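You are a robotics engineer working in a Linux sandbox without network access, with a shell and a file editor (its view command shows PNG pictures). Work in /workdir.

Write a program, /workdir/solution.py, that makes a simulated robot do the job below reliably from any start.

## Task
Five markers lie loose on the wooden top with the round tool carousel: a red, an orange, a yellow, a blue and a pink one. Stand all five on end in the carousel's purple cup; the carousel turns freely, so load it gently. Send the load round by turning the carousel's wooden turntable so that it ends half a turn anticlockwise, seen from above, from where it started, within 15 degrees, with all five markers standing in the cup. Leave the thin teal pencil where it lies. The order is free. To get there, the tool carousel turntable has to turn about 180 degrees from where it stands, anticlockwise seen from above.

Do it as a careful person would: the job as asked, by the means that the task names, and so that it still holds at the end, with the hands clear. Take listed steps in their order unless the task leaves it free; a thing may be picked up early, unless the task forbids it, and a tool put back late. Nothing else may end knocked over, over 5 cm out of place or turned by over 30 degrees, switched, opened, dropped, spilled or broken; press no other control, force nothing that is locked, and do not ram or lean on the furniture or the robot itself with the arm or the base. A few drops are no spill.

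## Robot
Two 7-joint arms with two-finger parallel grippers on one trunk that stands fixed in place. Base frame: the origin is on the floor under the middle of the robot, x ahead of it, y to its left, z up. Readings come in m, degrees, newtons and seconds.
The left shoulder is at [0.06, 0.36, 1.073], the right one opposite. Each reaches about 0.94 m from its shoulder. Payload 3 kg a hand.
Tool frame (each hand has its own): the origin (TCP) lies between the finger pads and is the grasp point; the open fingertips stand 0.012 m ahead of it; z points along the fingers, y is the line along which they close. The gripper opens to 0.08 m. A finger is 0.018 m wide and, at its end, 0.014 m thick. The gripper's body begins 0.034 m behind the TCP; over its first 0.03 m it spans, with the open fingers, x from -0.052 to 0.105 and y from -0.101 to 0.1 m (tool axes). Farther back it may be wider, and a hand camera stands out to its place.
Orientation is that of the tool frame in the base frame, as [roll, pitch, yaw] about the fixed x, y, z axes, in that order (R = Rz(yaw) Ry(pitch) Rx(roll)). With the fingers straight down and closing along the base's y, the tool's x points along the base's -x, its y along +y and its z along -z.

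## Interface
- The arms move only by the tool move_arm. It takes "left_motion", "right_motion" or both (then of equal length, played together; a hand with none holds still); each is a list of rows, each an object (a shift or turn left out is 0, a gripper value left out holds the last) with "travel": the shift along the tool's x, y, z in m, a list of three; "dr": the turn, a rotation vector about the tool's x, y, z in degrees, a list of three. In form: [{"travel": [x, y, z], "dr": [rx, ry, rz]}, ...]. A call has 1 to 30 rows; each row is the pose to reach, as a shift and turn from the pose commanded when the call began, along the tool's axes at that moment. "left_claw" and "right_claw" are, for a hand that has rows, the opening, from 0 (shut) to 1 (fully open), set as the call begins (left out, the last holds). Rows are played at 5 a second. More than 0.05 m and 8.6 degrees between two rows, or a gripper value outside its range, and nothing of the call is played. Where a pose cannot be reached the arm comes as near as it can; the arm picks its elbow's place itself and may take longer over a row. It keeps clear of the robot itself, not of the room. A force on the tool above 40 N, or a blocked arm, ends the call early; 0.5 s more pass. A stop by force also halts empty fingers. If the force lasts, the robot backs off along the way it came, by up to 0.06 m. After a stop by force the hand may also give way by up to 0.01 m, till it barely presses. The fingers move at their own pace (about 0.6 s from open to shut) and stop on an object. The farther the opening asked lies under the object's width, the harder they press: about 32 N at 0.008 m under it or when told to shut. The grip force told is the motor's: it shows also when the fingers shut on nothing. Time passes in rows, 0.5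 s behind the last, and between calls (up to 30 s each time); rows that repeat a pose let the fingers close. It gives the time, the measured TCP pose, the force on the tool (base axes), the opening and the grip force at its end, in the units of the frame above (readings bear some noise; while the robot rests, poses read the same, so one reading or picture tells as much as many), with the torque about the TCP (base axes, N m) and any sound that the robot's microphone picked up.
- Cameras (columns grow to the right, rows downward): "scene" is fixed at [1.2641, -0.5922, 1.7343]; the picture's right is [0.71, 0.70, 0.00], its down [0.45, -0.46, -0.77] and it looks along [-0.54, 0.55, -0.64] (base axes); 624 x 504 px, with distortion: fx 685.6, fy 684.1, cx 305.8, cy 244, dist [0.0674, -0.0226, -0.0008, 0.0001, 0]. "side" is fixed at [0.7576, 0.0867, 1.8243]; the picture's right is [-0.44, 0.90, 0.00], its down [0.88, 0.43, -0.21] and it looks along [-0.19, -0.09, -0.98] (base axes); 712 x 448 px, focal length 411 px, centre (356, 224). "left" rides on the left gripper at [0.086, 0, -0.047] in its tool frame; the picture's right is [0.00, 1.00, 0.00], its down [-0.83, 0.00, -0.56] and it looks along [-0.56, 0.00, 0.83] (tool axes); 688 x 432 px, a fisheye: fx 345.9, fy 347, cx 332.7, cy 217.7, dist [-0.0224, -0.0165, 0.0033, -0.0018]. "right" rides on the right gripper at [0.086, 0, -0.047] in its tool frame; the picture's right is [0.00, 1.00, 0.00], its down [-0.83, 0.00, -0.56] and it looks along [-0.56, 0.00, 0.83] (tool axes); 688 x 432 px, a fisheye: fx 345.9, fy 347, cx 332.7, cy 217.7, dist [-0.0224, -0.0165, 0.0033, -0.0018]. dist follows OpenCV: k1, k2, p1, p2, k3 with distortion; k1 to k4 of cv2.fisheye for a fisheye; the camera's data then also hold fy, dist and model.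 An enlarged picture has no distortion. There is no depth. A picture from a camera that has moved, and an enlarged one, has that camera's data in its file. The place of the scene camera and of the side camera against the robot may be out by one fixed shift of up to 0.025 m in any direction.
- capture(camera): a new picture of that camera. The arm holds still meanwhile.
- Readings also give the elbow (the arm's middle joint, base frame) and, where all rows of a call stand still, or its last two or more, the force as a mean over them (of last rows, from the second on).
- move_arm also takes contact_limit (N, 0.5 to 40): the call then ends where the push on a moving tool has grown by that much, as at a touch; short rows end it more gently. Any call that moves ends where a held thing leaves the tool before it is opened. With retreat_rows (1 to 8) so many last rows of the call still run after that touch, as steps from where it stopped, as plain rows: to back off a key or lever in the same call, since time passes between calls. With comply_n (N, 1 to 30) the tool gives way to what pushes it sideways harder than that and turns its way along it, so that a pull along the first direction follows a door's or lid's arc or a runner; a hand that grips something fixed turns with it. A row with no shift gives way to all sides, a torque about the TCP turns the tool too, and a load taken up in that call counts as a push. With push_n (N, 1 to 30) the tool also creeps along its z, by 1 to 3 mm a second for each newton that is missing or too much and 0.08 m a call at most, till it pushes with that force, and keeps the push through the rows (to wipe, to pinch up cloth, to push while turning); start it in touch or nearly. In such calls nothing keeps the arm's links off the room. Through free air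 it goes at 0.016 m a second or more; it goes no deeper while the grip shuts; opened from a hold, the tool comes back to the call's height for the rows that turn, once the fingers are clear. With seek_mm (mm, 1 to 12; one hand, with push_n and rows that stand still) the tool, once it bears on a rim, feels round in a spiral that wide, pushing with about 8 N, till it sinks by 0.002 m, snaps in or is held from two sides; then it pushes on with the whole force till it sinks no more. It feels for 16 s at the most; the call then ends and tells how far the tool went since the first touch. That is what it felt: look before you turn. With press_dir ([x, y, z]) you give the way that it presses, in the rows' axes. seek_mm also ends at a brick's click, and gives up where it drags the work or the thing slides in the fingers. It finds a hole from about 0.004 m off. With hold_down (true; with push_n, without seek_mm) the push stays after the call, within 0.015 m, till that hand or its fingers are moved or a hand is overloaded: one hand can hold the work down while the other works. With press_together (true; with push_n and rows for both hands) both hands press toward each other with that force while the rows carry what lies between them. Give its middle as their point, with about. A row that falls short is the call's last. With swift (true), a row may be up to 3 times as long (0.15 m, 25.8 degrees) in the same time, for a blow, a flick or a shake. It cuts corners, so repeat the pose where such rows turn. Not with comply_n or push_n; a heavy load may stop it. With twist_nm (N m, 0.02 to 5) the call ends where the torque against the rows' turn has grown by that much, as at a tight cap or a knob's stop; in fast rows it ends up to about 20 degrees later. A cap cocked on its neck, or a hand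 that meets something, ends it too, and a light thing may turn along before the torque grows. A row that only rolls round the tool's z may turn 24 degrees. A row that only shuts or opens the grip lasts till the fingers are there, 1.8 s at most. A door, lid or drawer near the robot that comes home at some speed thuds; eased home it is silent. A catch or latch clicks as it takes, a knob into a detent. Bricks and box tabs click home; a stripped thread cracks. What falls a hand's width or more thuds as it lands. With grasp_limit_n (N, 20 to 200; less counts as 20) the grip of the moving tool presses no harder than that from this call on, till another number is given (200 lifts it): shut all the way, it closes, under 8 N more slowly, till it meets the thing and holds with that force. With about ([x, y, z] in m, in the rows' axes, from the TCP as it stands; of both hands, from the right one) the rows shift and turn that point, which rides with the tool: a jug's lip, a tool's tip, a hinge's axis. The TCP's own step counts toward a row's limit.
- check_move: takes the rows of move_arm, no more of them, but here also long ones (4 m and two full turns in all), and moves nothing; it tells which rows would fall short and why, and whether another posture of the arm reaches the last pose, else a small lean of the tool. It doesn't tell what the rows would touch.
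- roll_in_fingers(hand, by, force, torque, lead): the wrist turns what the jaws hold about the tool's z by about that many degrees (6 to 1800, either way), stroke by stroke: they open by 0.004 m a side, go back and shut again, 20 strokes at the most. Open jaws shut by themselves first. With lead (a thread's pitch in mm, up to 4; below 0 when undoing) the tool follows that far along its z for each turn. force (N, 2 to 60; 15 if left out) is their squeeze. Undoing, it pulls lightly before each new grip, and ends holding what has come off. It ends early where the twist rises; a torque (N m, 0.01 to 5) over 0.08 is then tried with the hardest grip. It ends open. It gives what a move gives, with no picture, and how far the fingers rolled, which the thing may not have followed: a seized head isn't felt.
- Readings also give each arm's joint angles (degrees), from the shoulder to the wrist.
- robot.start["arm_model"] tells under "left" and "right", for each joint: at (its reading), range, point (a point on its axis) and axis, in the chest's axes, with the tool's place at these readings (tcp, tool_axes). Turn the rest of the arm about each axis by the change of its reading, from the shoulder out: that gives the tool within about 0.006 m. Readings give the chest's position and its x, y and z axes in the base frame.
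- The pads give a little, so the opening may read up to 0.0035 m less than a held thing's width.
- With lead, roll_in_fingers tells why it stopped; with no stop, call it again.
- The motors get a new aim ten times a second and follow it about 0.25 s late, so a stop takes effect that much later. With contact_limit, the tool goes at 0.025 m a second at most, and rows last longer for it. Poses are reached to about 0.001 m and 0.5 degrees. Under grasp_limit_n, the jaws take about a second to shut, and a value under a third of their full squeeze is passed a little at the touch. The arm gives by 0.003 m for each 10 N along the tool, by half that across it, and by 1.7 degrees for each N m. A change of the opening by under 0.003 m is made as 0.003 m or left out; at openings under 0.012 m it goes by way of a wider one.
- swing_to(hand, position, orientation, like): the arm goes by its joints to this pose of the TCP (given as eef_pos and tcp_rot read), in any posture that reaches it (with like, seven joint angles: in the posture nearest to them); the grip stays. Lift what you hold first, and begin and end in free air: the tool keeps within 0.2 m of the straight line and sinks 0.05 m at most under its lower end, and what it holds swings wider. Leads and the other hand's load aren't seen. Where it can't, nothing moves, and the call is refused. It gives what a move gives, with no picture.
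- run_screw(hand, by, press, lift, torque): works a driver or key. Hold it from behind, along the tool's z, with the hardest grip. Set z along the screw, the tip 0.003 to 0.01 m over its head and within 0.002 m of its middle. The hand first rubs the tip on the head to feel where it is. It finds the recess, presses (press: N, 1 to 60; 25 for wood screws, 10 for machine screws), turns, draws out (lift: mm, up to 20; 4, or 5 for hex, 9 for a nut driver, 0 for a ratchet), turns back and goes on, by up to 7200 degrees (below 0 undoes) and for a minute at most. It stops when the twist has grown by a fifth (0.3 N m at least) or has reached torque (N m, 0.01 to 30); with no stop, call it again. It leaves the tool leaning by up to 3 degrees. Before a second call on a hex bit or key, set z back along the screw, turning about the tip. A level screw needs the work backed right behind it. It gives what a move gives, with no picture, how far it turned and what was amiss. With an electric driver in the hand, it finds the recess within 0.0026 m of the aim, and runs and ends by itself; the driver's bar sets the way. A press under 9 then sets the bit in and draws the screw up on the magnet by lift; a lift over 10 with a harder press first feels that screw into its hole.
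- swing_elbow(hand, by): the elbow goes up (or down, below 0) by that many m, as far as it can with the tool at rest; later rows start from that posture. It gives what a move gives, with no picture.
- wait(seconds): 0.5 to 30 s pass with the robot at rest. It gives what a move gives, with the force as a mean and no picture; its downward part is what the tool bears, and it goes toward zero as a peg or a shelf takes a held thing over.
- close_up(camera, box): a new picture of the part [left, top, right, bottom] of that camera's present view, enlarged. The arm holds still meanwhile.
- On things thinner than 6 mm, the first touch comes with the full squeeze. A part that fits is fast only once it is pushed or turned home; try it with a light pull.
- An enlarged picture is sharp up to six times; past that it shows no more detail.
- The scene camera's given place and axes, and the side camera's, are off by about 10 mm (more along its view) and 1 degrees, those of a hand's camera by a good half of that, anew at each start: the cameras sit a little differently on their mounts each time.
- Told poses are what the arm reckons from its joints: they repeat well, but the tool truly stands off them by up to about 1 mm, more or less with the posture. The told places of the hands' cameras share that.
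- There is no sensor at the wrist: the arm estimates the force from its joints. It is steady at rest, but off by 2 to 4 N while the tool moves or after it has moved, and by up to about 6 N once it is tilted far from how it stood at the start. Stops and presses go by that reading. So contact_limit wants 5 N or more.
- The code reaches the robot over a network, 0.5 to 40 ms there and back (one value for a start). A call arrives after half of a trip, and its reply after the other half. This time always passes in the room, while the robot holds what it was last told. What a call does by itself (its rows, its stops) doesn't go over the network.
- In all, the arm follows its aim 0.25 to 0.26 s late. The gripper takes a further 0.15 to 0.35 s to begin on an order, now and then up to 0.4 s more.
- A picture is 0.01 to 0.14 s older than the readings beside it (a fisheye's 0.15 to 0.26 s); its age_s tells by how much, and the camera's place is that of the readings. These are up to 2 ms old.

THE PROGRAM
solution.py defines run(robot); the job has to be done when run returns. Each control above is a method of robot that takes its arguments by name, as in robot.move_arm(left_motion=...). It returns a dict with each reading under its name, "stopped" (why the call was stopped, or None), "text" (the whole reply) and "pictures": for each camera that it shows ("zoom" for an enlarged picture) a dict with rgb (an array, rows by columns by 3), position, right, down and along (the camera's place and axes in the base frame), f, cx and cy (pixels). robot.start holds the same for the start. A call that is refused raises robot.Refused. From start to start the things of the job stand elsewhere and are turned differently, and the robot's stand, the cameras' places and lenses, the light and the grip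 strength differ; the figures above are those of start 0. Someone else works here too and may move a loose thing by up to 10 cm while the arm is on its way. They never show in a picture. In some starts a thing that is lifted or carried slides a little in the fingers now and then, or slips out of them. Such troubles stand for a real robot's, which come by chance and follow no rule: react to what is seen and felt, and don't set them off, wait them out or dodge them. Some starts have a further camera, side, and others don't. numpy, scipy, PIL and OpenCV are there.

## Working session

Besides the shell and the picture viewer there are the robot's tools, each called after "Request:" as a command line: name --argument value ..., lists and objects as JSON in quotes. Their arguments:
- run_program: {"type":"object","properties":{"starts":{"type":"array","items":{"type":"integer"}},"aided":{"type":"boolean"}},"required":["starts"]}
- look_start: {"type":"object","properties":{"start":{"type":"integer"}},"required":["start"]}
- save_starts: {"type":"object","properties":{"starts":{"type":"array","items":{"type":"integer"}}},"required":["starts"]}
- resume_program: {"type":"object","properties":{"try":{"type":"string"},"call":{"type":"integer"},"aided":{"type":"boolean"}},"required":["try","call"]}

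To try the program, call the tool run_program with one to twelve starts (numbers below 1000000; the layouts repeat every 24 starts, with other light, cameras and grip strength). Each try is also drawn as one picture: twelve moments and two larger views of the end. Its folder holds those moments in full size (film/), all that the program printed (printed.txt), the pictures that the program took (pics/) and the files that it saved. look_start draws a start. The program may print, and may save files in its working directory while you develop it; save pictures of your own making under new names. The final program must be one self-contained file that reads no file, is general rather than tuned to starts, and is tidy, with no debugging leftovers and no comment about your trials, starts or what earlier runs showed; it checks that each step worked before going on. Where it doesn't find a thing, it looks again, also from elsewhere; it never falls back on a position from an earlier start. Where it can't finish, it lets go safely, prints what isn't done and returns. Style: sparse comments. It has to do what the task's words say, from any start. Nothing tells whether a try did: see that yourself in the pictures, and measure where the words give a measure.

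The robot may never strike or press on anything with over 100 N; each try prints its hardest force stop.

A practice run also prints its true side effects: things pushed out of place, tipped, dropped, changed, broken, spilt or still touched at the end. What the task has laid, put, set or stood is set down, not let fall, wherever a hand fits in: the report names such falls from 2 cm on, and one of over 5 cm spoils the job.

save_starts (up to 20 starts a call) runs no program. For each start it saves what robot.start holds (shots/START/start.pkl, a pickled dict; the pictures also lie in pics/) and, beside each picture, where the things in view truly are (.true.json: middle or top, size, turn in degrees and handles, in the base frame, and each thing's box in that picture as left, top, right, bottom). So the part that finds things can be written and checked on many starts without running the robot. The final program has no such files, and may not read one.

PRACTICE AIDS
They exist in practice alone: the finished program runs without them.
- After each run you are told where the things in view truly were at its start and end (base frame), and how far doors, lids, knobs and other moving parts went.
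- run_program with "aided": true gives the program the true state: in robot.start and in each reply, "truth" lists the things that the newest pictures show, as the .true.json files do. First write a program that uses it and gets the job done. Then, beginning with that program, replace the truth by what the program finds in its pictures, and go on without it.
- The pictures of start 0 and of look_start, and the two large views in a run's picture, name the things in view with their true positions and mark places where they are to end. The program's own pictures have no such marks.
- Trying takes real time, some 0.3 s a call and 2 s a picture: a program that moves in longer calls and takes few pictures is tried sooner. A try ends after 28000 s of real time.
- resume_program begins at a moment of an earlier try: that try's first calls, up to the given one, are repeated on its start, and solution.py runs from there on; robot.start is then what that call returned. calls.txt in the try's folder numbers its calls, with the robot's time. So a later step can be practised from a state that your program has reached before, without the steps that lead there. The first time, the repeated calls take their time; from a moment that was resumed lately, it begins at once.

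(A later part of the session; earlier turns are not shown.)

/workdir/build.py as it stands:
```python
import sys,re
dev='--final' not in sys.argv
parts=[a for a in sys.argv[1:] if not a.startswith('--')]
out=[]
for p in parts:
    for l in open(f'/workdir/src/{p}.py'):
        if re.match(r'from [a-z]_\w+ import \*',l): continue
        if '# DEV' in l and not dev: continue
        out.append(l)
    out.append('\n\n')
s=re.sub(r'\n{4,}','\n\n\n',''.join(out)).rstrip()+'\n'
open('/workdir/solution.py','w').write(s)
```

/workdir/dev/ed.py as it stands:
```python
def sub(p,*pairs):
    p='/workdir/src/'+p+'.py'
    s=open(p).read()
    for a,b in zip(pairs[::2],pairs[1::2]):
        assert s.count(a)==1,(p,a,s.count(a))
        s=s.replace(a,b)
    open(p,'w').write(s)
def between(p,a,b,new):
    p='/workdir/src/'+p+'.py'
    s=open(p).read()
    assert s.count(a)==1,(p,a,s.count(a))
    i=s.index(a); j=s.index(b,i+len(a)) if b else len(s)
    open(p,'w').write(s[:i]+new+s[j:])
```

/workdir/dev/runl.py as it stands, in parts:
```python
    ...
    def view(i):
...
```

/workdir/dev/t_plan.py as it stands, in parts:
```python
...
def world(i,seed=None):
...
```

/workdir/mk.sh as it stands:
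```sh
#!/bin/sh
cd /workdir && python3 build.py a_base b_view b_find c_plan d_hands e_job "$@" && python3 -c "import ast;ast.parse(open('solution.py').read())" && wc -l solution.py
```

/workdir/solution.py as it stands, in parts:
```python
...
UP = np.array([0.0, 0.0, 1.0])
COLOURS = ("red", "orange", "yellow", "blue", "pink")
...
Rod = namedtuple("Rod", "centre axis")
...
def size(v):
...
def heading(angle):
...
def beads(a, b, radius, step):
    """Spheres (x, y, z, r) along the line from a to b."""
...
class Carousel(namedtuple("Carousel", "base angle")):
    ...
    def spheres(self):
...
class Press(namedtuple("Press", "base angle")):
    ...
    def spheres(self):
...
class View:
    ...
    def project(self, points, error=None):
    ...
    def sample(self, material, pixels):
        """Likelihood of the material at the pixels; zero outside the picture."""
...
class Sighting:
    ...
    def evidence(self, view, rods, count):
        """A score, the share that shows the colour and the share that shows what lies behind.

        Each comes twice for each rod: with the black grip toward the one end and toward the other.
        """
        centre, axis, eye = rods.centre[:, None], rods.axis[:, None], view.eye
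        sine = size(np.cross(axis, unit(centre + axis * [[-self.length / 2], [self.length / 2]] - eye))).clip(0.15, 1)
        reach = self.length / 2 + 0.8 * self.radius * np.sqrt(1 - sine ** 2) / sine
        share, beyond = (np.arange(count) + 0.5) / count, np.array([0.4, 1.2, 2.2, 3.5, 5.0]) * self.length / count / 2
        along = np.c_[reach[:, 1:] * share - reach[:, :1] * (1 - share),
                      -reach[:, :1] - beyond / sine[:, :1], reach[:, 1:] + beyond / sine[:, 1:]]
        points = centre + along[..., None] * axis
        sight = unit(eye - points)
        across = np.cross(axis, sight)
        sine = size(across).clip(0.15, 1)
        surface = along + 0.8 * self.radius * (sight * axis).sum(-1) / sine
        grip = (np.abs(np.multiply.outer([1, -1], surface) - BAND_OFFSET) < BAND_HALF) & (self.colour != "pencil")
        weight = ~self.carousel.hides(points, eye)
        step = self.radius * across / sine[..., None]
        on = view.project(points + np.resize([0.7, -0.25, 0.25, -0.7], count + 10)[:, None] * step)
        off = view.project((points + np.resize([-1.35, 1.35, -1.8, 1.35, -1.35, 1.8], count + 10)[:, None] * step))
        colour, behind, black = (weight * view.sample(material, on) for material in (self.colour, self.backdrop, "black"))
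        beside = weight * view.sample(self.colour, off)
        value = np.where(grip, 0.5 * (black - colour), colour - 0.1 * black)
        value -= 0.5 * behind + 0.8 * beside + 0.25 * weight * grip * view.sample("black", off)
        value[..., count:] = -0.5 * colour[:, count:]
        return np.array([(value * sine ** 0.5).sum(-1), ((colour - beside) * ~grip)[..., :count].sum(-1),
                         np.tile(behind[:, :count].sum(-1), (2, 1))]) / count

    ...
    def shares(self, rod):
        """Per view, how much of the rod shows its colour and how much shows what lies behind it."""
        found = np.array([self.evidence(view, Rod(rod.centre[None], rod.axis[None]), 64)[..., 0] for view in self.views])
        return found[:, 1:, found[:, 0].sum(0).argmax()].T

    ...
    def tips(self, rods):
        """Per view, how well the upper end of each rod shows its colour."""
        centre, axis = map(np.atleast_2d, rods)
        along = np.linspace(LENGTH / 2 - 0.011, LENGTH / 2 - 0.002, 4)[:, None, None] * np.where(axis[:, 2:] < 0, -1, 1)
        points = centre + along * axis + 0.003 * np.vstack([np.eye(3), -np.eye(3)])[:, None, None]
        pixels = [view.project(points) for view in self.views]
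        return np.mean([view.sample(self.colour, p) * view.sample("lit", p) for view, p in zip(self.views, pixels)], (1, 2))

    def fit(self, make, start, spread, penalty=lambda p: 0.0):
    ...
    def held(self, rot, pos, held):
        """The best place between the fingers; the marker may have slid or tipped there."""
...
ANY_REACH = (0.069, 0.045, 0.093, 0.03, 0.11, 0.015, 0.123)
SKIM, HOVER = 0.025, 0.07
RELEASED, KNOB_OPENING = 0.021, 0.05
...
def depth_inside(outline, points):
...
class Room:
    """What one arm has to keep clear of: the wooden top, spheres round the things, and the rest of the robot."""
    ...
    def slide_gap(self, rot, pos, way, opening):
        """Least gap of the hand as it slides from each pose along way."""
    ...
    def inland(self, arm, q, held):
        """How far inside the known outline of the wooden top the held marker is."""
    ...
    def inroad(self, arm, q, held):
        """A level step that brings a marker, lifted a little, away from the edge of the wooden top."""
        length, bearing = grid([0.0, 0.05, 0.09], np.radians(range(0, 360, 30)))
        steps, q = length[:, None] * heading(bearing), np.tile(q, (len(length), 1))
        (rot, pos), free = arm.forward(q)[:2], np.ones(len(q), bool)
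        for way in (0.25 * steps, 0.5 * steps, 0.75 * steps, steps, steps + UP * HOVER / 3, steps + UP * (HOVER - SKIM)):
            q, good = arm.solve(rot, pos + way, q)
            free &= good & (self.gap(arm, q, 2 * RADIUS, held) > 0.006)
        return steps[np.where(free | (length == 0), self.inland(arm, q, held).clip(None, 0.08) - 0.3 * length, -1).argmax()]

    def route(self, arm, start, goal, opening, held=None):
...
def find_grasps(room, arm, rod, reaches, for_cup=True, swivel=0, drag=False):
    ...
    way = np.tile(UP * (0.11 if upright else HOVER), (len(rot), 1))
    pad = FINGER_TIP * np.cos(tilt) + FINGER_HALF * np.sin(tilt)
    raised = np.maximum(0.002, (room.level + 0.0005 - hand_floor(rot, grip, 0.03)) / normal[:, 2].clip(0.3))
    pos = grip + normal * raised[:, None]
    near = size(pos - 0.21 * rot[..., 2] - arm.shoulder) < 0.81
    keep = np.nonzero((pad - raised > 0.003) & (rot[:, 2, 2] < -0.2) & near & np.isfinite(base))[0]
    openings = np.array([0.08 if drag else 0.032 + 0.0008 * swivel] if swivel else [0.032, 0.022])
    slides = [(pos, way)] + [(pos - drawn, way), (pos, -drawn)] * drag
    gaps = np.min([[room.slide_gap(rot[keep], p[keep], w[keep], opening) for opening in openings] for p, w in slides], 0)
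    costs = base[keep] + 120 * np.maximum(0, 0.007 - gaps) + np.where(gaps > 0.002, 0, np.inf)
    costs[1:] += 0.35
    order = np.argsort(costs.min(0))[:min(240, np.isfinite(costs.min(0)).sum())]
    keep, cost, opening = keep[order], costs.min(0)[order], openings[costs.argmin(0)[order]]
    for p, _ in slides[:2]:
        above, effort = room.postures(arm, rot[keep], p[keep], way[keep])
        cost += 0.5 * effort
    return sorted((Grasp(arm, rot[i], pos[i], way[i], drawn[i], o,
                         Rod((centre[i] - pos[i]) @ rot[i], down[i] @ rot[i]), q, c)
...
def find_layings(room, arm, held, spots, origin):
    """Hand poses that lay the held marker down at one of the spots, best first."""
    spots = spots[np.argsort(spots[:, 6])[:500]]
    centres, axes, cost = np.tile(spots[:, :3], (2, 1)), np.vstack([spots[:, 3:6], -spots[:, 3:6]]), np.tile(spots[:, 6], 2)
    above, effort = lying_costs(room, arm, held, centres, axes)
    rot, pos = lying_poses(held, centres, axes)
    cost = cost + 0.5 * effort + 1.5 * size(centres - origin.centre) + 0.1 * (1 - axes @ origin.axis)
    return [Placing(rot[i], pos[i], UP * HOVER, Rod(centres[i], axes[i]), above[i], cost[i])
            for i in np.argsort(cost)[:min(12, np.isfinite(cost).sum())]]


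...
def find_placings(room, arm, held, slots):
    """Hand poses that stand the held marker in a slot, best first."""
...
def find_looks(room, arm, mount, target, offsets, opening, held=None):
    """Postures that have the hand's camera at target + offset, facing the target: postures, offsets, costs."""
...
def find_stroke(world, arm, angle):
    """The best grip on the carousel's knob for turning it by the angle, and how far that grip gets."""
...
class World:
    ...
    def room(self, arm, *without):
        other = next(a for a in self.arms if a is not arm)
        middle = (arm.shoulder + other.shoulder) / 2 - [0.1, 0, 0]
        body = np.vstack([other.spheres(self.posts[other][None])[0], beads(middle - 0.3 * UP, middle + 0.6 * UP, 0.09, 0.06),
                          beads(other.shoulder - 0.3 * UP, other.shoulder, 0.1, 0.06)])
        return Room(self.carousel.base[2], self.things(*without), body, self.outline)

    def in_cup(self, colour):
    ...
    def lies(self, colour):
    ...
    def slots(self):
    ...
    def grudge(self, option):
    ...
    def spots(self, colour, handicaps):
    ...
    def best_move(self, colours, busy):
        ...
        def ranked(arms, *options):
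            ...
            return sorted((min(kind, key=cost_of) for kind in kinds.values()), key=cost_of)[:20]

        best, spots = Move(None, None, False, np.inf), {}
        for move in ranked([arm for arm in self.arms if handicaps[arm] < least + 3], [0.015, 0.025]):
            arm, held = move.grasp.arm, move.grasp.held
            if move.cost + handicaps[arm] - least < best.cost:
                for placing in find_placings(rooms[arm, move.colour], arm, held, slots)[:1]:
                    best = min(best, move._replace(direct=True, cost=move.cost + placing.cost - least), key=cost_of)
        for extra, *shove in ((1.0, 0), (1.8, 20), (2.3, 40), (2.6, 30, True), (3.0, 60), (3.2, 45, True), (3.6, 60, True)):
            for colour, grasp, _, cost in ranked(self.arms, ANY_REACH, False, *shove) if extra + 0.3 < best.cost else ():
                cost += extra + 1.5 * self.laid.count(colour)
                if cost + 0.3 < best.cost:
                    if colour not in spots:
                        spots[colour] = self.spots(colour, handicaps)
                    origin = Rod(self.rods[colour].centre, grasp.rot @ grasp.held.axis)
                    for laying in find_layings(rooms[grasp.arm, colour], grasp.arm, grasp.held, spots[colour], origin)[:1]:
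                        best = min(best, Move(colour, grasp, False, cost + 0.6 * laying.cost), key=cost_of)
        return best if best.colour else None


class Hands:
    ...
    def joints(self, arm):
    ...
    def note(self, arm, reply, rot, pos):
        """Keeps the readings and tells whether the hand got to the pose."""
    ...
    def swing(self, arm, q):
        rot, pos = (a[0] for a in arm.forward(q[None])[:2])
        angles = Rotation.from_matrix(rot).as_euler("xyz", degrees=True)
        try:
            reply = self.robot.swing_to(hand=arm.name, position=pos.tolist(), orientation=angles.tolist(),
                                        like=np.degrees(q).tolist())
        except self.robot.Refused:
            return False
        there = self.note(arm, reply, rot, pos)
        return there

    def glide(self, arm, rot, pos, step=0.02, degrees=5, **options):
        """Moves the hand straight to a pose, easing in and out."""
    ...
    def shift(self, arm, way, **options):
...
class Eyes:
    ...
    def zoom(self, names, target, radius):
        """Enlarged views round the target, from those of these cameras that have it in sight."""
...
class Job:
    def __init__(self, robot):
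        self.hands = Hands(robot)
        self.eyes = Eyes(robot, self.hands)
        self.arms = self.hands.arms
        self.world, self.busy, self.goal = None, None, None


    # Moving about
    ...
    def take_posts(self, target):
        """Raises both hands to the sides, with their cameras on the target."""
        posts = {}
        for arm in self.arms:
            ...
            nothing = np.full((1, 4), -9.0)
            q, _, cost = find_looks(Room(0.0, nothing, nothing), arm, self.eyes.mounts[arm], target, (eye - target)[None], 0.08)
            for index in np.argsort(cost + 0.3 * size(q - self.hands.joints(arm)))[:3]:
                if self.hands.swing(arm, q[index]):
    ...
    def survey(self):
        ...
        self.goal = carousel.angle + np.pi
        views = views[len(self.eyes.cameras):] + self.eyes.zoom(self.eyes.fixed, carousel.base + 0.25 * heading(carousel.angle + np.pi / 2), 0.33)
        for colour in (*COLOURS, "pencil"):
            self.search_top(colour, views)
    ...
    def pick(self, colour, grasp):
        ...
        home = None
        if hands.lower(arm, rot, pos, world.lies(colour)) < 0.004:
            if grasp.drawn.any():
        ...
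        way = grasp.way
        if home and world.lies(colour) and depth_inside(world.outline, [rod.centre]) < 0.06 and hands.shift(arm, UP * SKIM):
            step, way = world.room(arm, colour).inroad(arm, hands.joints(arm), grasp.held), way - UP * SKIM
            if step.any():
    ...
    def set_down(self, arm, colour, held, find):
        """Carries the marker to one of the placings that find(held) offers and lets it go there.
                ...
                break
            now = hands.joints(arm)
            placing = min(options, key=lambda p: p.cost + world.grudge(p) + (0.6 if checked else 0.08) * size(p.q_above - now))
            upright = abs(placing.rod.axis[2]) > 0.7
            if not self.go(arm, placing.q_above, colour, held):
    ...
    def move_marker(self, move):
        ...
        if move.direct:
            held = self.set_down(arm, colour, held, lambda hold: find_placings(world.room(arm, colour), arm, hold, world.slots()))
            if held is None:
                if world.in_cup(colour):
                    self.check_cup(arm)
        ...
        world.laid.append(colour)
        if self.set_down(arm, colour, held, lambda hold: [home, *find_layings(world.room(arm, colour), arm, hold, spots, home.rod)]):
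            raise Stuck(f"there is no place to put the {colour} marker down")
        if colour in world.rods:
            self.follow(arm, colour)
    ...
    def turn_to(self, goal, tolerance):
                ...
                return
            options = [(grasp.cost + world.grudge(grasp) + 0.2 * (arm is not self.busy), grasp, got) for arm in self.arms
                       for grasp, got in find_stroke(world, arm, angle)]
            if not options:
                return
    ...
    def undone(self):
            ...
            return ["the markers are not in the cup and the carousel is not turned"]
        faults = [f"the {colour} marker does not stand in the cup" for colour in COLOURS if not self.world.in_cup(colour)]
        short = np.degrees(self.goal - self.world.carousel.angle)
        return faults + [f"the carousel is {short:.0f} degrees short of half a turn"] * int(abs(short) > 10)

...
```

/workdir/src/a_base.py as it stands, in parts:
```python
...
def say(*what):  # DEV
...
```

```bash
cd /workdir && cp -r src /tmp/src_024 && python3 - <<'E'
import sys; sys.path.insert(0,'dev')
from ed import *
sub('d_hands',
'''        there = self.note(arm, reply, rot, pos)
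        if np.abs(self.joints(arm) - q).max() > 0.3: say("   !! posture", np.degrees(self.joints(arm) - q).round())  # DEV
        return there
''','''        return self.note(arm, reply, rot, pos)
''')
sub('e_job',
'''        self.world, self.busy, self.goal = None, None, None

    def dev''','''        self.world, self.busy, self.goal = None, None, None
  # DEV
    def dev''',
'''            q, _, cost = find_looks(Room(0.0, nothing, nothing), arm, self.eyes.mounts[arm], target, (eye - target)[None], 0.08)
''','''            room = Room(0.0, nothing, nothing)
            q, _, cost = find_looks(room, arm, self.eyes.mounts[arm], target, (eye - target)[None], 0.08)
''',
'''        views = views[len(self.eyes.cameras):] + self.eyes.zoom(self.eyes.fixed, carousel.base + 0.25 * heading(carousel.angle + np.pi / 2), 0.33)
''','''        ahead = carousel.base + 0.25 * heading(carousel.angle + np.pi / 2)
        views = views[len(self.eyes.cameras):] + self.eyes.zoom(self.eyes.fixed, ahead, 0.33)
''',
'''world.lies(colour)) < 0.004:''','''world.lies(colour)) < 0.005:''',
'''        if home and world.lies(colour) and depth_inside(world.outline, [rod.centre]) < 0.06 and hands.shift(arm, UP * SKIM):
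''','''        near_edge = world.lies(colour) and depth_inside(world.outline, [rod.centre]) < 0.06
        if home and near_edge and hands.shift(arm, UP * SKIM):
''',
'''            now = hands.joints(arm)
            placing = min(options, key=lambda p: p.cost + world.grudge(p) + (0.6 if checked else 0.08) * size(p.q_above - now))
''','''            now, inertia = hands.joints(arm), 0.6 if checked else 0.08
            placing = min(options, key=lambda p: p.cost + world.grudge(p) + inertia * size(p.q_above - now))
''',
'''            held = self.set_down(arm, colour, held, lambda hold: find_placings(world.room(arm, colour), arm, hold, world.slots()))
''','''            held = self.set_down(arm, colour, held,
                                 lambda hold: find_placings(world.room(arm, colour), arm, hold, world.slots()))
''',
'''        if self.set_down(arm, colour, held, lambda hold: [home, *find_layings(world.room(arm, colour), arm, hold, spots, home.rod)]):
''','''        if self.set_down(arm, colour, held,
                         lambda hold: [home, *find_layings(world.room(arm, colour), arm, hold, spots, home.rod)]):
''',
'''            options = [(grasp.cost + world.grudge(grasp) + 0.2 * (arm is not self.busy), grasp, got) for arm in self.arms
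                       for grasp, got in find_stroke(world, arm, angle)]
''','''            options = [(grasp.cost + world.grudge(grasp) + 0.2 * (arm is not self.busy), grasp, got)
                       for arm in self.arms for grasp, got in find_stroke(world, arm, angle)]
''',
'''        faults = [f"the {colour} marker does not stand in the cup" for colour in COLOURS if not self.world.in_cup(colour)]
''','''        faults = [f"the {colour} marker does not stand in the cup"
                  for colour in COLOURS if not self.world.in_cup(colour)]
''')
sub('b_find',
'''        colour, behind, black = (weight * view.sample(material, on) for material in (self.colour, self.backdrop, "black"))
''','''        colour, behind, black = (weight * view.sample(kind, on) for kind in (self.colour, self.backdrop, "black"))
''',
'''        found = np.array([self.evidence(view, Rod(rod.centre[None], rod.axis[None]), 64)[..., 0] for view in self.views])
''','''        rods = Rod(rod.centre[None], rod.axis[None])
        found = np.array([self.evidence(view, rods, 64)[..., 0] for view in self.views])
''',
'''        pixels = [view.project(points) for view in self.views]
        return np.mean([view.sample(self.colour, p) * view.sample("lit", p) for view, p in zip(self.views, pixels)], (1, 2))
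''','''        seen = [(view, view.project(points)) for view in self.views]
        return np.mean([view.sample(self.colour, pixels) * view.sample("lit", pixels) for view, pixels in seen], (1, 2))
''')
sub('c_plan',
'''        for way in (0.25 * steps, 0.5 * steps, 0.75 * steps, steps, steps + UP * HOVER / 3, steps + UP * (HOVER - SKIM)):
''','''        for way in (steps / 4, steps / 2, 0.75 * steps, steps, steps + UP * HOVER / 3, steps + UP * (HOVER - SKIM)):
''',
'''        return steps[np.where(free | (length == 0), self.inland(arm, q, held).clip(None, 0.08) - 0.3 * length, -1).argmax()]
''','''        gain = self.inland(arm, q, held).clip(None, 0.08) - 0.3 * length
        return steps[np.where(free | (length == 0), gain, -1).argmax()]
''',
'''    gaps = np.min([[room.slide_gap(rot[keep], p[keep], w[keep], opening) for opening in openings] for p, w in slides], 0)
''','''    gaps = np.min([[room.slide_gap(rot[keep], p[keep], w[keep], o) for o in openings] for p, w in slides], 0)
''',
'''    centres, axes, cost = np.tile(spots[:, :3], (2, 1)), np.vstack([spots[:, 3:6], -spots[:, 3:6]]), np.tile(spots[:, 6], 2)
''','''    centres, cost = np.tile(spots[:, :3], (2, 1)), np.tile(spots[:, 6], 2)
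    axes = np.vstack([spots[:, 3:6], -spots[:, 3:6]])
''',
'''        body = np.vstack([other.spheres(self.posts[other][None])[0], beads(middle - 0.3 * UP, middle + 0.6 * UP, 0.09, 0.06),
''','''        body = np.vstack([other.spheres(self.posts[other][None])[0],
                          beads(middle - 0.3 * UP, middle + 0.6 * UP, 0.09, 0.06),
''',
'''        for extra, *shove in ((1.0, 0), (1.8, 20), (2.3, 40), (2.6, 30, True), (3.0, 60), (3.2, 45, True), (3.6, 60, True)):
            for colour, grasp, _, cost in ranked(self.arms, ANY_REACH, False, *shove) if extra + 0.3 < best.cost else ():
''','''        for extra, *shove in SHOVES:
            if extra + 0.3 >= best.cost:
                break
            for colour, grasp, _, cost in ranked(self.arms, ANY_REACH, False, *shove):
''',
'''                    origin = Rod(self.rods[colour].centre, grasp.rot @ grasp.held.axis)
                    for laying in find_layings(rooms[grasp.arm, colour], grasp.arm, grasp.held, spots[colour], origin)[:1]:
''','''                    arm, origin = grasp.arm, Rod(self.rods[colour].centre, grasp.rot @ grasp.held.axis)
                    for laying in find_layings(rooms[arm, colour], arm, grasp.held, spots[colour], origin)[:1]:
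''',
'''SKIM, HOVER = ''','''# Ways to get at a marker that has to be laid anew: extra cost, swivel and drag (see find_grasps).
SHOVES = ((1.0, 0), (1.8, 20), (2.3, 40), (2.6, 30, True), (3.0, 60), (3.2, 45, True), (3.6, 60, True))
SKIM, HOVER = ''')
E
./mk.sh --final && awk 'length>120 {print FNR": "length}' solution.py; grep -nE "open\(|pickle|DEV|truth|say\(|\.dev|traceback" solution.py; grep -n "#" solution.py; sed -n '/^class Job/,/def park/p' solution.py; python3 -c "import sys; sys.path.insert(0,'.'); import solution"; rm -rf __pycache__
```

```text
1681 solution.py
16:# Sizes in m; heights are above the wooden top.
18:BAND_OFFSET, BAND_HALF = 0.0355, 0.0148  # the black grip of a marker
19:PENCIL_LENGTH, PENCIL_RADIUS = 0.128, 0.0038  # without its bare tip
24:CUPS = ("purple", "clay", "teal", "mustard")  # anticlockwise
193:        low[3] = np.radians(35)  # the arm is stretched a little below this
276:# Typical chroma of each material, lit and shaded, once the wooden top is balanced to WOOD.
308:    tables["pencil"] += 0.6 * tables["teal"]  # blurred against the wood, it looks like the teal cup
705:# Ways to get at a marker that has to be laid anew: extra cost, swivel and drag (see find_grasps).
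748:        clutter = np.clip(size((links - hand)[..., :2]) - 0.15, 0, 0.1)  # room for low things that were not looked at
867:    base[np.minimum(reach, LENGTH - reach) < touch + 0.008] = np.inf  # a skewed finger would miss the marker
1252:            time.sleep(0.3)  # its pictures lag behind the readings
1280:    # Moving about
1322:    # Finding things
1476:    # Handling markers
1604:    # Turning
1650:        if self.world.effort(0.0) > 5:  # part of the turn comes first where it brings the cup nearer
class Job:
    def __init__(self, robot):
        self.hands = Hands(robot)
        self.eyes = Eyes(robot, self.hands)
        self.arms = self.hands.arms
        self.world, self.busy, self.goal = None, None, None

    # Moving about

    def go(self, arm, q, colour=None, held=None):
        """Swings the arm to the posture by a clear way; the other arm first goes back to its post."""
        if self.busy not in (None, arm):
            self.park()
        self.busy = arm
        room = self.world.room(arm, *([colour] if held else []))
        path = room.route(arm, self.hands.joints(arm), q, self.hands.width(arm), held)
        return path is not None and all(self.hands.swing(arm, step) for step in path)

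    def park(self):
```

Request:
run_program --starts '[120,121,122,123,124,125,126,127]'

```text
start 120: the program ran to its end; ended at 402 s after 254 calls; force stops 0; side effects: none; picture: runs/025_start120/film.png
truly, at the start (base frame, m): marker middle [0.669, -0.154, 0.856], turned -167.0 degrees; empty carousel cup top [0.544, -0.06, 0.88], turned 0.0 degrees; marker middle [0.787, -0.054, 0.856], turned -13.0 degrees; marker middle [0.789, 0.022, 0.856], turned -23.0 degrees; marker middle [0.741, 0.108, 0.856], turned -179.0 degrees; marker middle [0.872, 0.172, 0.856], turned -23.0 degrees; tool carousel turntable middle [0.545, 0.009, 0.892], turned to 0.0 degrees (shut 0.0, open 360.0); eyelet press ram middle [0.77, 0.35, 0.968], slid to -0.0 (shut -0.001, open 0.036); eyelet press lever middle [0.808, 0.314, 1.143], turned to -0.0 degrees (shut 0.0, open 80.0); leather tag middle [0.66, 0.475, 0.851], turned -91.0 degrees; leather tag middle [0.725, 0.475, 0.851], turned -92.0 degrees; leather tag middle [0.79, 0.476, 0.851], turned -92.0 degrees; reds drawer middle [0.555, -0.04, 0.738], slid to 0.0 (shut 0.0, open 0.256); powdered card middle [0.685, 0.7, 0.85], turned -90.0 degrees
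truly, at the end (base frame, m): marker middle [0.529, 0.09, 0.946], turned -73.0 degrees; empty carousel cup top [0.543, 0.076, 0.88], turned -180.0 degrees; marker middle [0.556, 0.096, 0.949], turned -132.0 degrees; marker middle [0.543, 0.099, 0.948], turned -119.0 degrees; marker middle [0.527, 0.067, 0.944], turned -11.0 degrees; marker middle [0.545, 0.06, 0.943], turned -123.0 degrees; tool carousel turntable middle [0.543, 0.007, 0.892], turned to 180.3 degrees (shut 0.0, open 360.0); eyelet press lever middle [0.808, 0.314, 1.143], turned to -0.0 degrees (shut 0.0, open 80.0)
truly, parts that move: tool carousel turntable turns from 0 (shut) to 360 (open) degrees: 0 at the start, 0 to 180.3 on the way, 180.3 at the end; eyelet press ram slides from -1 (shut) to 36 (open) mm: -0 at the start, -0 to -0 on the way, -0 at the end; eyelet press lever turns from 0 (shut) to 80 (open) degrees: -0 at the start, -0 to -0 on the way, -0 at the end; reds drawer slides from 0 (shut) to 256 (open) mm: 0 at the start, 0 to 0 on the way, 0 at the end; yellows drawer slides from 0 (shut) to 256 (open) mm: 0 at the start, 0 to 0 on the way, 0 at the end; tracing drawer slides from 0 (shut) to 256 (open) mm: 0 at the start, 0 to 0 on the way, 0 at the end; prints drawer slides from 0 (shut) to 256 (open) mm: 0 at the start, 0 to 0 on the way, 0 at the end; greens drawer slides from 0 (shut) to 256 (open) mm: 0 at the start, 0 to 0 on the way, 0 at the end
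Done.

start 121: the program ran to its end; ended at 323 s after 203 calls; force stops 0; side effects: none; picture: runs/025_start121/film.png
truly, at the start (base frame, m): marker middle [0.705, -0.13, 0.856], turned 180.0 degrees; empty carousel cup top [0.495, -0.06, 0.88], turned 0.0 degrees; marker middle [0.726, -0.08, 0.856], turned 163.0 degrees; marker middle [0.697, 0.022, 0.856], turned -23.0 degrees; marker middle [0.705, 0.08, 0.856], turned 180.0 degrees; marker middle [0.787, 0.147, 0.856], turned -155.0 degrees; tool carousel turntable middle [0.496, 0.009, 0.892], turned to 0.0 degrees (shut 0.0, open 360.0); eyelet press lever middle [0.759, 0.314, 1.143], turned to -0.0 degrees (shut 0.0, open 80.0); eyelet press ram middle [0.72, 0.35, 0.968], slid to -0.0 (shut -0.001, open 0.036); leather tag middle [0.61, 0.475, 0.851], turned -91.0 degrees; leather tag middle [0.675, 0.475, 0.851], turned -92.0 degrees; leather tag middle [0.74, 0.476, 0.851], turned -92.0 degrees
truly, at the end (base frame, m): marker middle [0.493, 0.1, 0.949], turned -87.0 degrees; empty carousel cup top [0.495, 0.076, 0.88], turned -179.0 degrees; marker middle [0.511, 0.092, 0.949], turned -131.0 degrees; marker middle [0.506, 0.054, 0.949], turned -70.0 degrees; marker middle [0.471, 0.082, 0.949], turned -17.0 degrees; marker middle [0.48, 0.056, 0.949], turned -126.0 degrees; tool carousel turntable middle [0.494, 0.007, 0.892], turned to 180.6 degrees (shut 0.0, open 360.0); eyelet press lever middle [0.759, 0.314, 1.143], turned to -0.0 degrees (shut 0.0, open 80.0); eyelet press ram middle [0.72, 0.35, 0.968], slid to -0.0 (shut -0.001, open 0.036)
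truly, parts that move: tool carousel turntable turns from 0 (shut) to 360 (open) degrees: 0 at the start, 0 to 180.6 on the way, 180.6 at the end; eyelet press lever turns from 0 (shut) to 80 (open) degrees: -0 at the start, -0 to -0 on the way, -0 at the end; eyelet press ram slides from -1 (shut) to 36 (open) mm: -0 at the start, -0 to -0 on the way, -0 at the end; reds drawer slides from 0 (shut) to 256 (open) mm: 0 at the start, 0 to 0 on the way, 0 at the end; yellows drawer slides from 0 (shut) to 256 (open) mm: 0 at the start, 0 to 0 on the way, 0 at the end; tracing drawer slides from 0 (shut) to 256 (open) mm: 0 at the start, 0 to 0 on the way, 0 at the end; prints drawer slides from 0 (shut) to 256 (open) mm: 0 at the start, 0 to 0 on the way, 0 at the end; stencils drawer slides from 0 (shut) to 256 (open) mm: 0 at the start, 0 to 0 on the way, 0 at the end
Done.

start 122: the program ran to its end; ended at 419 s after 260 calls; force stops 0; side effects: none; picture: runs/025_start122/film.png
truly, at the start (base frame, m): marker middle [0.837, -0.132, 0.856], turned 167.0 degrees; empty carousel cup top [0.602, -0.06, 0.88], turned 0.0 degrees; marker middle [0.803, -0.033, 0.856], turned 167.0 degrees; marker middle [0.812, 0.01, 0.856], turned 180.0 degrees; marker middle [0.81, 0.106, 0.856], turned -102.0 degrees; marker middle [0.921, 0.163, 0.856], turned -22.0 degrees; tool carousel turntable middle [0.603, 0.009, 0.892], turned to 0.0 degrees (shut 0.0, open 360.0); eyelet press lever middle [0.759, 0.314, 1.143], turned to -0.0 degrees (shut 0.0, open 80.0); eyelet press ram middle [0.72, 0.35, 0.968], slid to -0.0 (shut -0.001, open 0.036); leather tag middle [0.61, 0.475, 0.851], turned -91.0 degrees; reds drawer middle [0.505, -0.04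, 0.738], slid to 0.0 (shut 0.0, open 0.256); leather tag middle [0.675, 0.475, 0.851], turned -92.0 degrees
truly, at the end (base frame, m): marker middle [0.587, 0.055, 0.949], turned -119.0 degrees; empty carousel cup top [0.601, 0.076, 0.88], turned -180.0 degrees; marker middle [0.578, 0.079, 0.949], turned -10.0 degrees; marker middle [0.604, 0.1, 0.949], turned 75.0 degrees; marker middle [0.616, 0.055, 0.949], turned 94.0 degrees; marker middle [0.621, 0.08, 0.947], turned -165.0 degrees; tool carousel turntable middle [0.601, 0.007, 0.892], turned to 180.2 degrees (shut 0.0, open 360.0); eyelet press lever middle [0.759, 0.314, 1.143], turned to -0.0 degrees (shut 0.0, open 80.0)
truly, parts that move: tool carousel turntable turns from 0 (shut) to 360 (open) degrees: 0 at the start, 0 to 180.2 on the way, 180.2 at the end; eyelet press lever turns from 0 (shut) to 80 (open) degrees: -0 at the start, -0 to -0 on the way, -0 at the end; eyelet press ram slides from -1 (shut) to 36 (open) mm: -0 at the start, -0 to -0 on the way, -0 at the end; reds drawer slides from 0 (shut) to 256 (open) mm: 0 at the start, 0 to 0 on the way, 0 at the end; yellows drawer slides from 0 (shut) to 256 (open) mm: 0 at the start, 0 to 0 on the way, 0 at the end; tracing drawer slides from 0 (shut) to 256 (open) mm: 0 at the start, 0 to 0 on the way, 0 at the end; prints drawer slides from 0 (shut) to 256 (open) mm: 0 at the start, 0 to 0 on the way, 0 at the end; greens drawer slides from 0 (shut) to 256 (open) mm: 0 at the start, 0 to 0 on the way, 0 at the end
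Done.

start 123: the program ran to its end; ended at 366 s after 230 calls; force stops 0; side effects: none; picture: runs/025_start123/film.png
truly, at the start (base frame, m): marker middle [0.831, -0.187, 0.856], turned -171.0 degrees; empty carousel cup top [0.597, -0.11, 0.88], turned 0.0 degrees; marker middle [0.899, -0.113, 0.856], turned -155.0 degrees; marker middle [0.895, -0.034, 0.856], turned 9.0 degrees; marker middle [0.871, 0.04, 0.856], turned -174.0 degrees; marker middle [0.786, 0.11, 0.856], turned -18.0 degrees; tool carousel turntable middle [0.598, -0.041, 0.892], turned to 0.0 degrees (shut 0.0, open 360.0); eyelet press lever middle [0.759, 0.264, 1.143], turned to -0.0 degrees (shut 0.0, open 80.0); eyelet press ram middle [0.72, 0.3, 0.968], slid to -0.0 (shut -0.001, open 0.036); leather tag middle [0.61, 0.425, 0.851], turned -91.0 degrees; leather tag middle [0.675, 0.425, 0.851], turned -92.0 degrees; leather tag middle [0.74, 0.426, 0.851], turned -92.0 degrees; reds drawer middle [0.505, -0.09, 0.738], slid to 0.0 (shut 0.0, open 0.256)
truly, at the end (base frame, m): marker middle [0.575, 0.031, 0.949], turned 173.0 degrees; empty carousel cup top [0.599, 0.025, 0.88], turned 179.0 degrees; marker middle [0.614, 0.007, 0.949], turned -41.0 degrees; marker middle [0.622, 0.03, 0.949], turned 175.0 degrees; marker middle [0.58, 0.01, 0.949], turned -145.0 degrees; marker middle [0.596, 0.049, 0.949], turned -79.0 degrees; tool carousel turntable middle [0.597, -0.043, 0.892], turned to 178.9 degrees (shut 0.0, open 360.0); eyelet press lever middle [0.759, 0.264, 1.143], turned to -0.0 degrees (shut 0.0, open 80.0); eyelet press ram middle [0.72, 0.3, 0.968], slid to -0.0 (shut -0.001, open 0.036)
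truly, parts that move: tool carousel turntable turns from 0 (shut) to 360 (open) degrees: 0 at the start, -0.1 to 178.9 on the way, 178.9 at the end; eyelet press lever turns from 0 (shut) to 80 (open) degrees: -0 at the start, -0 to -0 on the way, -0 at the end; eyelet press ram slides from -1 (shut) to 36 (open) mm: -0 at the start, -0 to -0 on the way, -0 at the end; reds drawer slides from 0 (shut) to 256 (open) mm: 0 at the start, 0 to 0 on the way, 0 at the end; yellows drawer slides from 0 (shut) to 256 (open) mm: 0 at the start, 0 to 0 on the way, 0 at the end; tracing drawer slides from 0 (shut) to 256 (open) mm: 0 at the start, 0 to 0 on the way, 0 at the end; prints drawer slides from 0 (shut) to 256 (open) mm: 0 at the start, 0 to 0 on the way, 0 at the end; stencils drawer slides from 0 (shut) to 256 (open) mm: 0 at the start, 0 to 0 on the way, 0 at the end
Done.

start 124: the program ran to its end; ended at 405 s after 257 calls; force stops 0; side effects: none; picture: runs/025_start124/film.png
truly, at the start (base frame, m): marker middle [0.816, -0.146, 0.856], turned 7.0 degrees; empty carousel cup top [0.533, -0.11, 0.88], turned 0.0 degrees; marker middle [0.792, -0.086, 0.856], turned -4.0 degrees; marker middle [0.743, -0.04, 0.856], turned 180.0 degrees; marker middle [0.78, 0.02, 0.856], turned 30.0 degrees; marker middle [0.846, 0.115, 0.856], turned -23.0 degrees; tool carousel turntable middle [0.534, -0.041, 0.892], turned to 0.0 degrees (shut 0.0, open 360.0); eyelet press lever middle [0.759, 0.264, 1.143], turned to -0.0 degrees (shut 0.0, open 80.0); eyelet press ram middle [0.72, 0.3, 0.968], slid to -0.0 (shut -0.001, open 0.036); leather tag middle [0.61, 0.425, 0.851], turned -91.0 degrees; leather tag middle [0.675, 0.425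, 0.851], turned -92.0 degrees; leather tag middle [0.74, 0.426, 0.851], turned -92.0 degrees
truly, at the end (base frame, m): marker middle [0.546, 0.013, 0.945], turned 165.0 degrees; empty carousel cup top [0.533, 0.025, 0.88], turned 180.0 degrees; marker middle [0.528, 0.007, 0.944], turned 126.0 degrees; marker middle [0.514, 0.038, 0.949], turned -15.0 degrees; marker middle [0.534, 0.049, 0.949], turned 105.0 degrees; marker middle [0.551, 0.033, 0.947], turned -125.0 degrees; tool carousel turntable middle [0.532, -0.043, 0.892], turned to 179.5 degrees (shut 0.0, open 360.0); eyelet press lever middle [0.759, 0.264, 1.143], turned to -0.0 degrees (shut 0.0, open 80.0); eyelet press ram middle [0.72, 0.3, 0.968], slid to -0.0 (shut -0.001, open 0.036)
truly, parts that move: tool carousel turntable turns from 0 (shut) to 360 (open) degrees: 0 at the start, 0 to 179.6 on the way, 179.5 at the end; eyelet press lever turns from 0 (shut) to 80 (open) degrees: -0 at the start, -0 to -0 on the way, -0 at the end; eyelet press ram slides from -1 (shut) to 36 (open) mm: -0 at the start, -0 to -0 on the way, -0 at the end; reds drawer slides from 0 (shut) to 256 (open) mm: 0 at the start, 0 to 0 on the way, 0 at the end; yellows drawer slides from 0 (shut) to 256 (open) mm: 0 at the start, 0 to 0 on the way, 0 at the end; tracing drawer slides from 0 (shut) to 256 (open) mm: 0 at the start, 0 to 0 on the way, 0 at the end; prints drawer slides from 0 (shut) to 256 (open) mm: 0 at the start, 0 to 0 on the way, 0 at the end; stencils drawer slides from 0 (shut) to 256 (open) mm: 0 at the start, 0 to 0 on the way, 0 at the end
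Done.

start 125: the program ran to its end; ended at 377 s after 224 calls; force stops 0; side effects: none; picture: runs/025_start125/film.png
truly, at the start (base frame, m): marker middle [0.753, -0.171, 0.856], turned -38.0 degrees; empty carousel cup top [0.5, -0.08, 0.88], turned 0.0 degrees; marker middle [0.783, -0.075, 0.856], turned -13.0 degrees; marker middle [0.729, -0.032, 0.856], turned 0.0 degrees; marker middle [0.71, 0.06, 0.856], turned 180.0 degrees; marker middle [0.787, 0.122, 0.856], turned 161.0 degrees; tool carousel turntable middle [0.501, -0.011, 0.892], turned to 0.0 degrees (shut 0.0, open 360.0); eyelet press lever middle [0.809, 0.264, 1.143], turned to -0.0 degrees (shut 0.0, open 80.0); eyelet press ram middle [0.77, 0.3, 0.968], slid to -0.0 (shut -0.001, open 0.036); leather tag middle [0.66, 0.425, 0.851], turned -91.0 degrees; leather tag middle [0.725, 0.425, 0.851], turned -92.0 degrees; leather tag middle [0.79, 0.426, 0.851], turned -92.0 degrees
truly, at the end (base frame, m): marker middle [0.477, 0.066, 0.949], turned 147.0 degrees; empty carousel cup top [0.499, 0.056, 0.88], turned -180.0 degrees; marker middle [0.515, 0.037, 0.949], turned -40.0 degrees; marker middle [0.513, 0.076, 0.949], turned 32.0 degrees; marker middle [0.523, 0.054, 0.949], turned -11.0 degrees; marker middle [0.484, 0.037, 0.949], turned -143.0 degrees; tool carousel turntable middle [0.499, -0.013, 0.892], turned to 180.2 degrees (shut 0.0, open 360.0); eyelet press lever middle [0.809, 0.264, 1.143], turned to -0.0 degrees (shut 0.0, open 80.0)
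truly, parts that move: tool carousel turntable turns from 0 (shut) to 360 (open) degrees: 0 at the start, -0.1 to 180.2 on the way, 180.2 at the end; eyelet press lever turns from 0 (shut) to 80 (open) degrees: -0 at the start, -0 to -0 on the way, -0 at the end; eyelet press ram slides from -1 (shut) to 36 (open) mm: -0 at the start, -0 to -0 on the way, -0 at the end; reds drawer slides from 0 (shut) to 256 (open) mm: 0 at the start, 0 to 0 on the way, 0 at the end; yellows drawer slides from 0 (shut) to 256 (open) mm: 0 at the start, 0 to 0 on the way, 0 at the end; tracing drawer slides from 0 (shut) to 256 (open) mm: 0 at the start, 0 to 0 on the way, 0 at the end; greens drawer slides from 0 (shut) to 256 (open) mm: 0 at the start, 0 to 0 on the way, 0 at the end
Done.

start 126: the program ran to its end; ended at 336 s after 206 calls; force stops 0; side effects: none; picture: runs/025_start126/film.png
truly, at the start (base frame, m): marker middle [0.63, -0.12, 0.856], turned 7.0 degrees; empty carousel cup top [0.491, -0.06, 0.88], turned 0.0 degrees; marker middle [0.701, -0.06, 0.856], turned 180.0 degrees; marker middle [0.735, 0.0, 0.856], turned -170.0 degrees; marker middle [0.701, 0.08, 0.856], turned 180.0 degrees; marker middle [0.715, 0.139, 0.856], turned 159.0 degrees; tool carousel turntable middle [0.492, 0.009, 0.892], turned to 0.0 degrees (shut 0.0, open 360.0); eyelet press lever middle [0.759, 0.314, 1.143], turned to -0.0 degrees (shut 0.0, open 80.0); eyelet press ram middle [0.72, 0.35, 0.968], slid to -0.0 (shut -0.001, open 0.036); leather tag middle [0.61, 0.475, 0.851], turned -91.0 degrees; leather tag middle [0.675, 0.475, 0.851], turned -92.0 degrees; leather tag middle [0.74, 0.476, 0.851], turned -92.0 degrees; reds drawer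 middle [0.505, -0.04, 0.738], slid to 0.0 (shut 0.0, open 0.256); powdered card middle [0.635, 0.7, 0.85], turned -90.0 degrees
truly, at the end (base frame, m): marker middle [0.476, 0.057, 0.949], turned -130.0 degrees; empty carousel cup top [0.491, 0.076, 0.88], turned 180.0 degrees; marker middle [0.469, 0.083, 0.949], turned -32.0 degrees; marker middle [0.514, 0.082, 0.949], turned -165.0 degrees; marker middle [0.485, 0.098, 0.949], turned -72.0 degrees; marker middle [0.508, 0.058, 0.949], turned -37.0 degrees; tool carousel turntable middle [0.49, 0.007, 0.892], turned to 179.6 degrees (shut 0.0, open 360.0); eyelet press lever middle [0.759, 0.314, 1.143], turned to -0.0 degrees (shut 0.0, open 80.0)
truly, parts that move: tool carousel turntable turns from 0 (shut) to 360 (open) degrees: 0 at the start, -0.1 to 179.6 on the way, 179.6 at the end; eyelet press lever turns from 0 (shut) to 80 (open) degrees: -0 at the start, -0 to -0 on the way, -0 at the end; eyelet press ram slides from -1 (shut) to 36 (open) mm: -0 at the start, -0 to -0 on the way, -0 at the end; reds drawer slides from 0 (shut) to 256 (open) mm: 0 at the start, 0 to 0 on the way, 0 at the end; yellows drawer slides from 0 (shut) to 256 (open) mm: 0 at the start, 0 to 0 on the way, 0 at the end; tracing drawer slides from 0 (shut) to 256 (open) mm: 0 at the start, 0 to 0 on the way, 0 at the end; prints drawer slides from 0 (shut) to 256 (open) mm: 0 at the start, 0 to 0 on the way, 0 at the end; greens drawer slides from 0 (shut) to 256 (open) mm: 0 at the start, 0 to 0 on the way, 0 at the end
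Done.

start 127: the program ran to its end; ended at 360 s after 226 calls; force stops 0; side effects: none; picture: runs/025_start127/film.png
truly, at the start (base frame, m): marker middle [0.727, -0.119, 0.856], turned 10.0 degrees; empty carousel cup top [0.541, -0.06, 0.88], turned 0.0 degrees; marker middle [0.729, -0.073, 0.856], turned -176.0 degrees; marker middle [0.751, 0.01, 0.856], turned 180.0 degrees; marker middle [0.809, 0.095, 0.856], turned -178.0 degrees; marker middle [0.751, 0.15, 0.856], turned 180.0 degrees; tool carousel turntable middle [0.542, 0.009, 0.892], turned to 0.0 degrees (shut 0.0, open 360.0); eyelet press lever middle [0.759, 0.314, 1.143], turned to -0.0 degrees (shut 0.0, open 80.0); eyelet press ram middle [0.72, 0.35, 0.968], slid to -0.0 (shut -0.001, open 0.036); leather tag middle [0.61, 0.475, 0.851], turned -91.0 degrees; leather tag middle [0.675, 0.475, 0.851], turned -92.0 degrees; leather tag middle [0.74, 0.476, 0.851], turned -92.0 degrees; reds drawer middle [0.505, -0.04, 0.738], slid to 0.0 (shut 0.0, open 0.256)
truly, at the end (base frame, m): marker middle [0.558, 0.058, 0.949], turned 141.0 degrees; empty carousel cup top [0.541, 0.076, 0.88], turned -180.0 degrees; marker middle [0.564, 0.08, 0.949], turned 165.0 degrees; marker middle [0.54, 0.1, 0.949], turned 84.0 degrees; marker middle [0.518, 0.084, 0.949], turned 155.0 degrees; marker middle [0.531, 0.054, 0.949], turned -102.0 degrees; tool carousel turntable middle [0.54, 0.007, 0.892], turned to 180.0 degrees (shut 0.0, open 360.0); eyelet press lever middle [0.759, 0.314, 1.143], turned to -0.0 degrees (shut 0.0, open 80.0)
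truly, parts that move: tool carousel turntable turns from 0 (shut) to 360 (open) degrees: 0 at the start, 0 to 180 on the way, 180 at the end; eyelet press lever turns from 0 (shut) to 80 (open) degrees: -0 at the start, -0 to -0 on the way, -0 at the end; eyelet press ram slides from -1 (shut) to 36 (open) mm: -0 at the start, -0 to -0 on the way, -0 at the end; reds drawer slides from 0 (shut) to 256 (open) mm: 0 at the start, 0 to 0 on the way, 0 at the end; yellows drawer slides from 0 (shut) to 256 (open) mm: 0 at the start, 0 to 0 on the way, 0 at the end; tracing drawer slides from 0 (shut) to 256 (open) mm: 0 at the start, 0 to 0 on the way, 0 at the end; prints drawer slides from 0 (shut) to 256 (open) mm: 0 at the start, 0 to 0 on the way, 0 at the end; greens drawer slides from 0 (shut) to 256 (open) mm: 0 at the start, 0 to 0 on the way, 0 at the end
Done.
```

View /workdir/runs/025_start122/film.png

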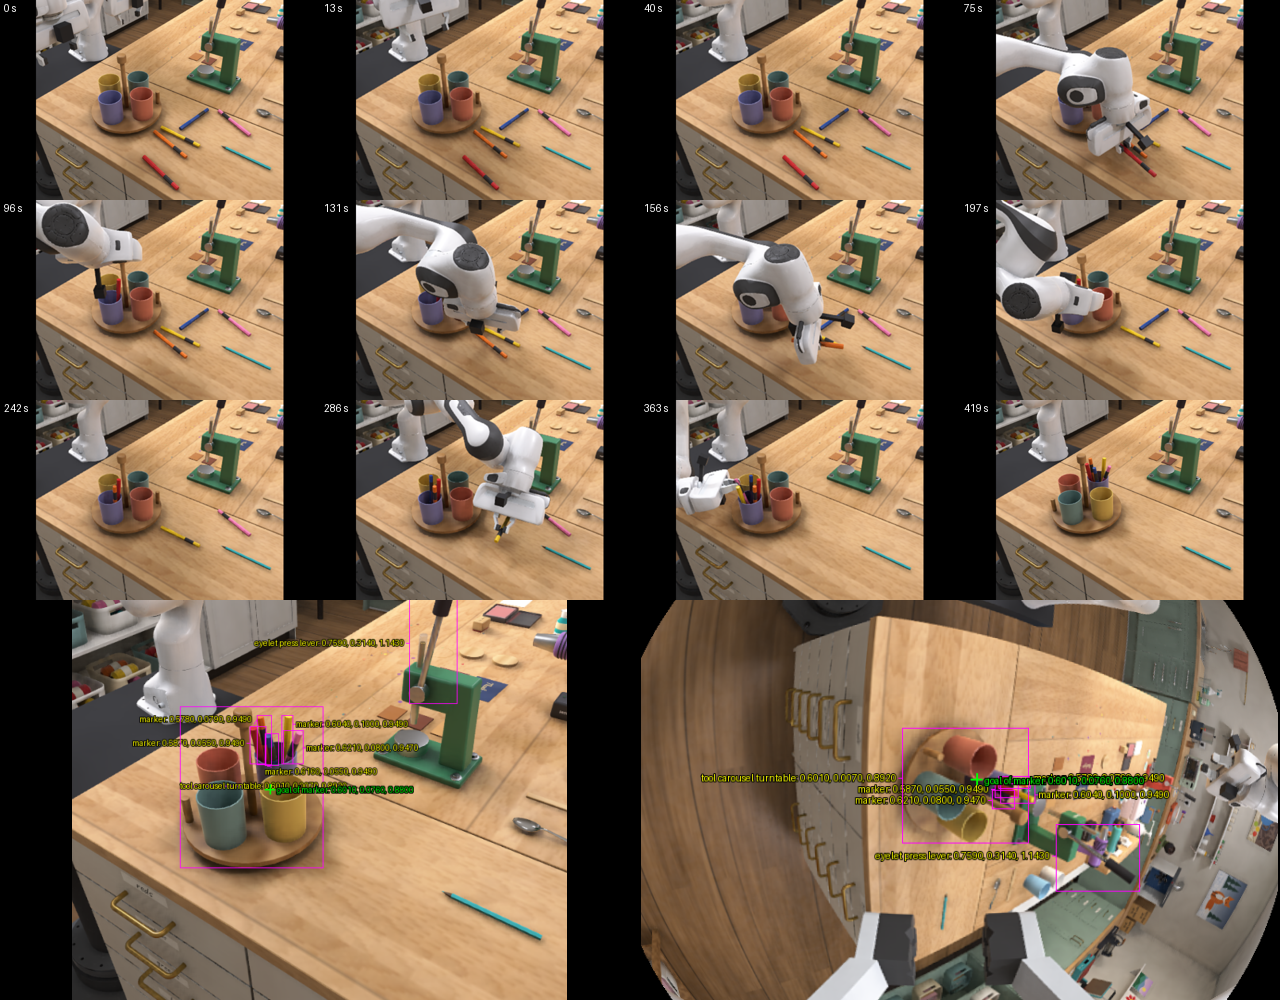

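```bash
cd /workdir && ls runs/025_start122 runs/025_start122/film; for r in runs/025_*; do echo $r $(cat $r/printed.txt | tr '\n' ' ') ; done; head -12 runs/025_start122/calls.txt | cut -c1-200
```

```text
runs/025_start122:
calls.txt
film
film.png
pics
printed.txt
solution.py

runs/025_start122/film:
00_0s.png
01_13s.png
02_40s.png
03_75s.png
04_96s.png
05_131s.png
06_156s.png
07_197s.png
08_242s.png
09_286s.png
10_363s.png
11_419s.png
runs/025_start120 Done.
runs/025_start121 Done.
runs/025_start122 Done.
runs/025_start123 Done.
runs/025_start124 Done.
runs/025_start125 Done.
runs/025_start126 Done.
runs/025_start127 Done.
1 2.0 s move_arm
2 3.7 s move_arm
3 5.5 s swing_to
4 7.7 s swing_to
5 7.7 s capture
6 8.1 s capture
7 8.5 s capture
8 8.5 s capture
9 13.2 s swing_to
10 13.6 s capture
11 16.9 s swing_to
12 17.3 s capture
```

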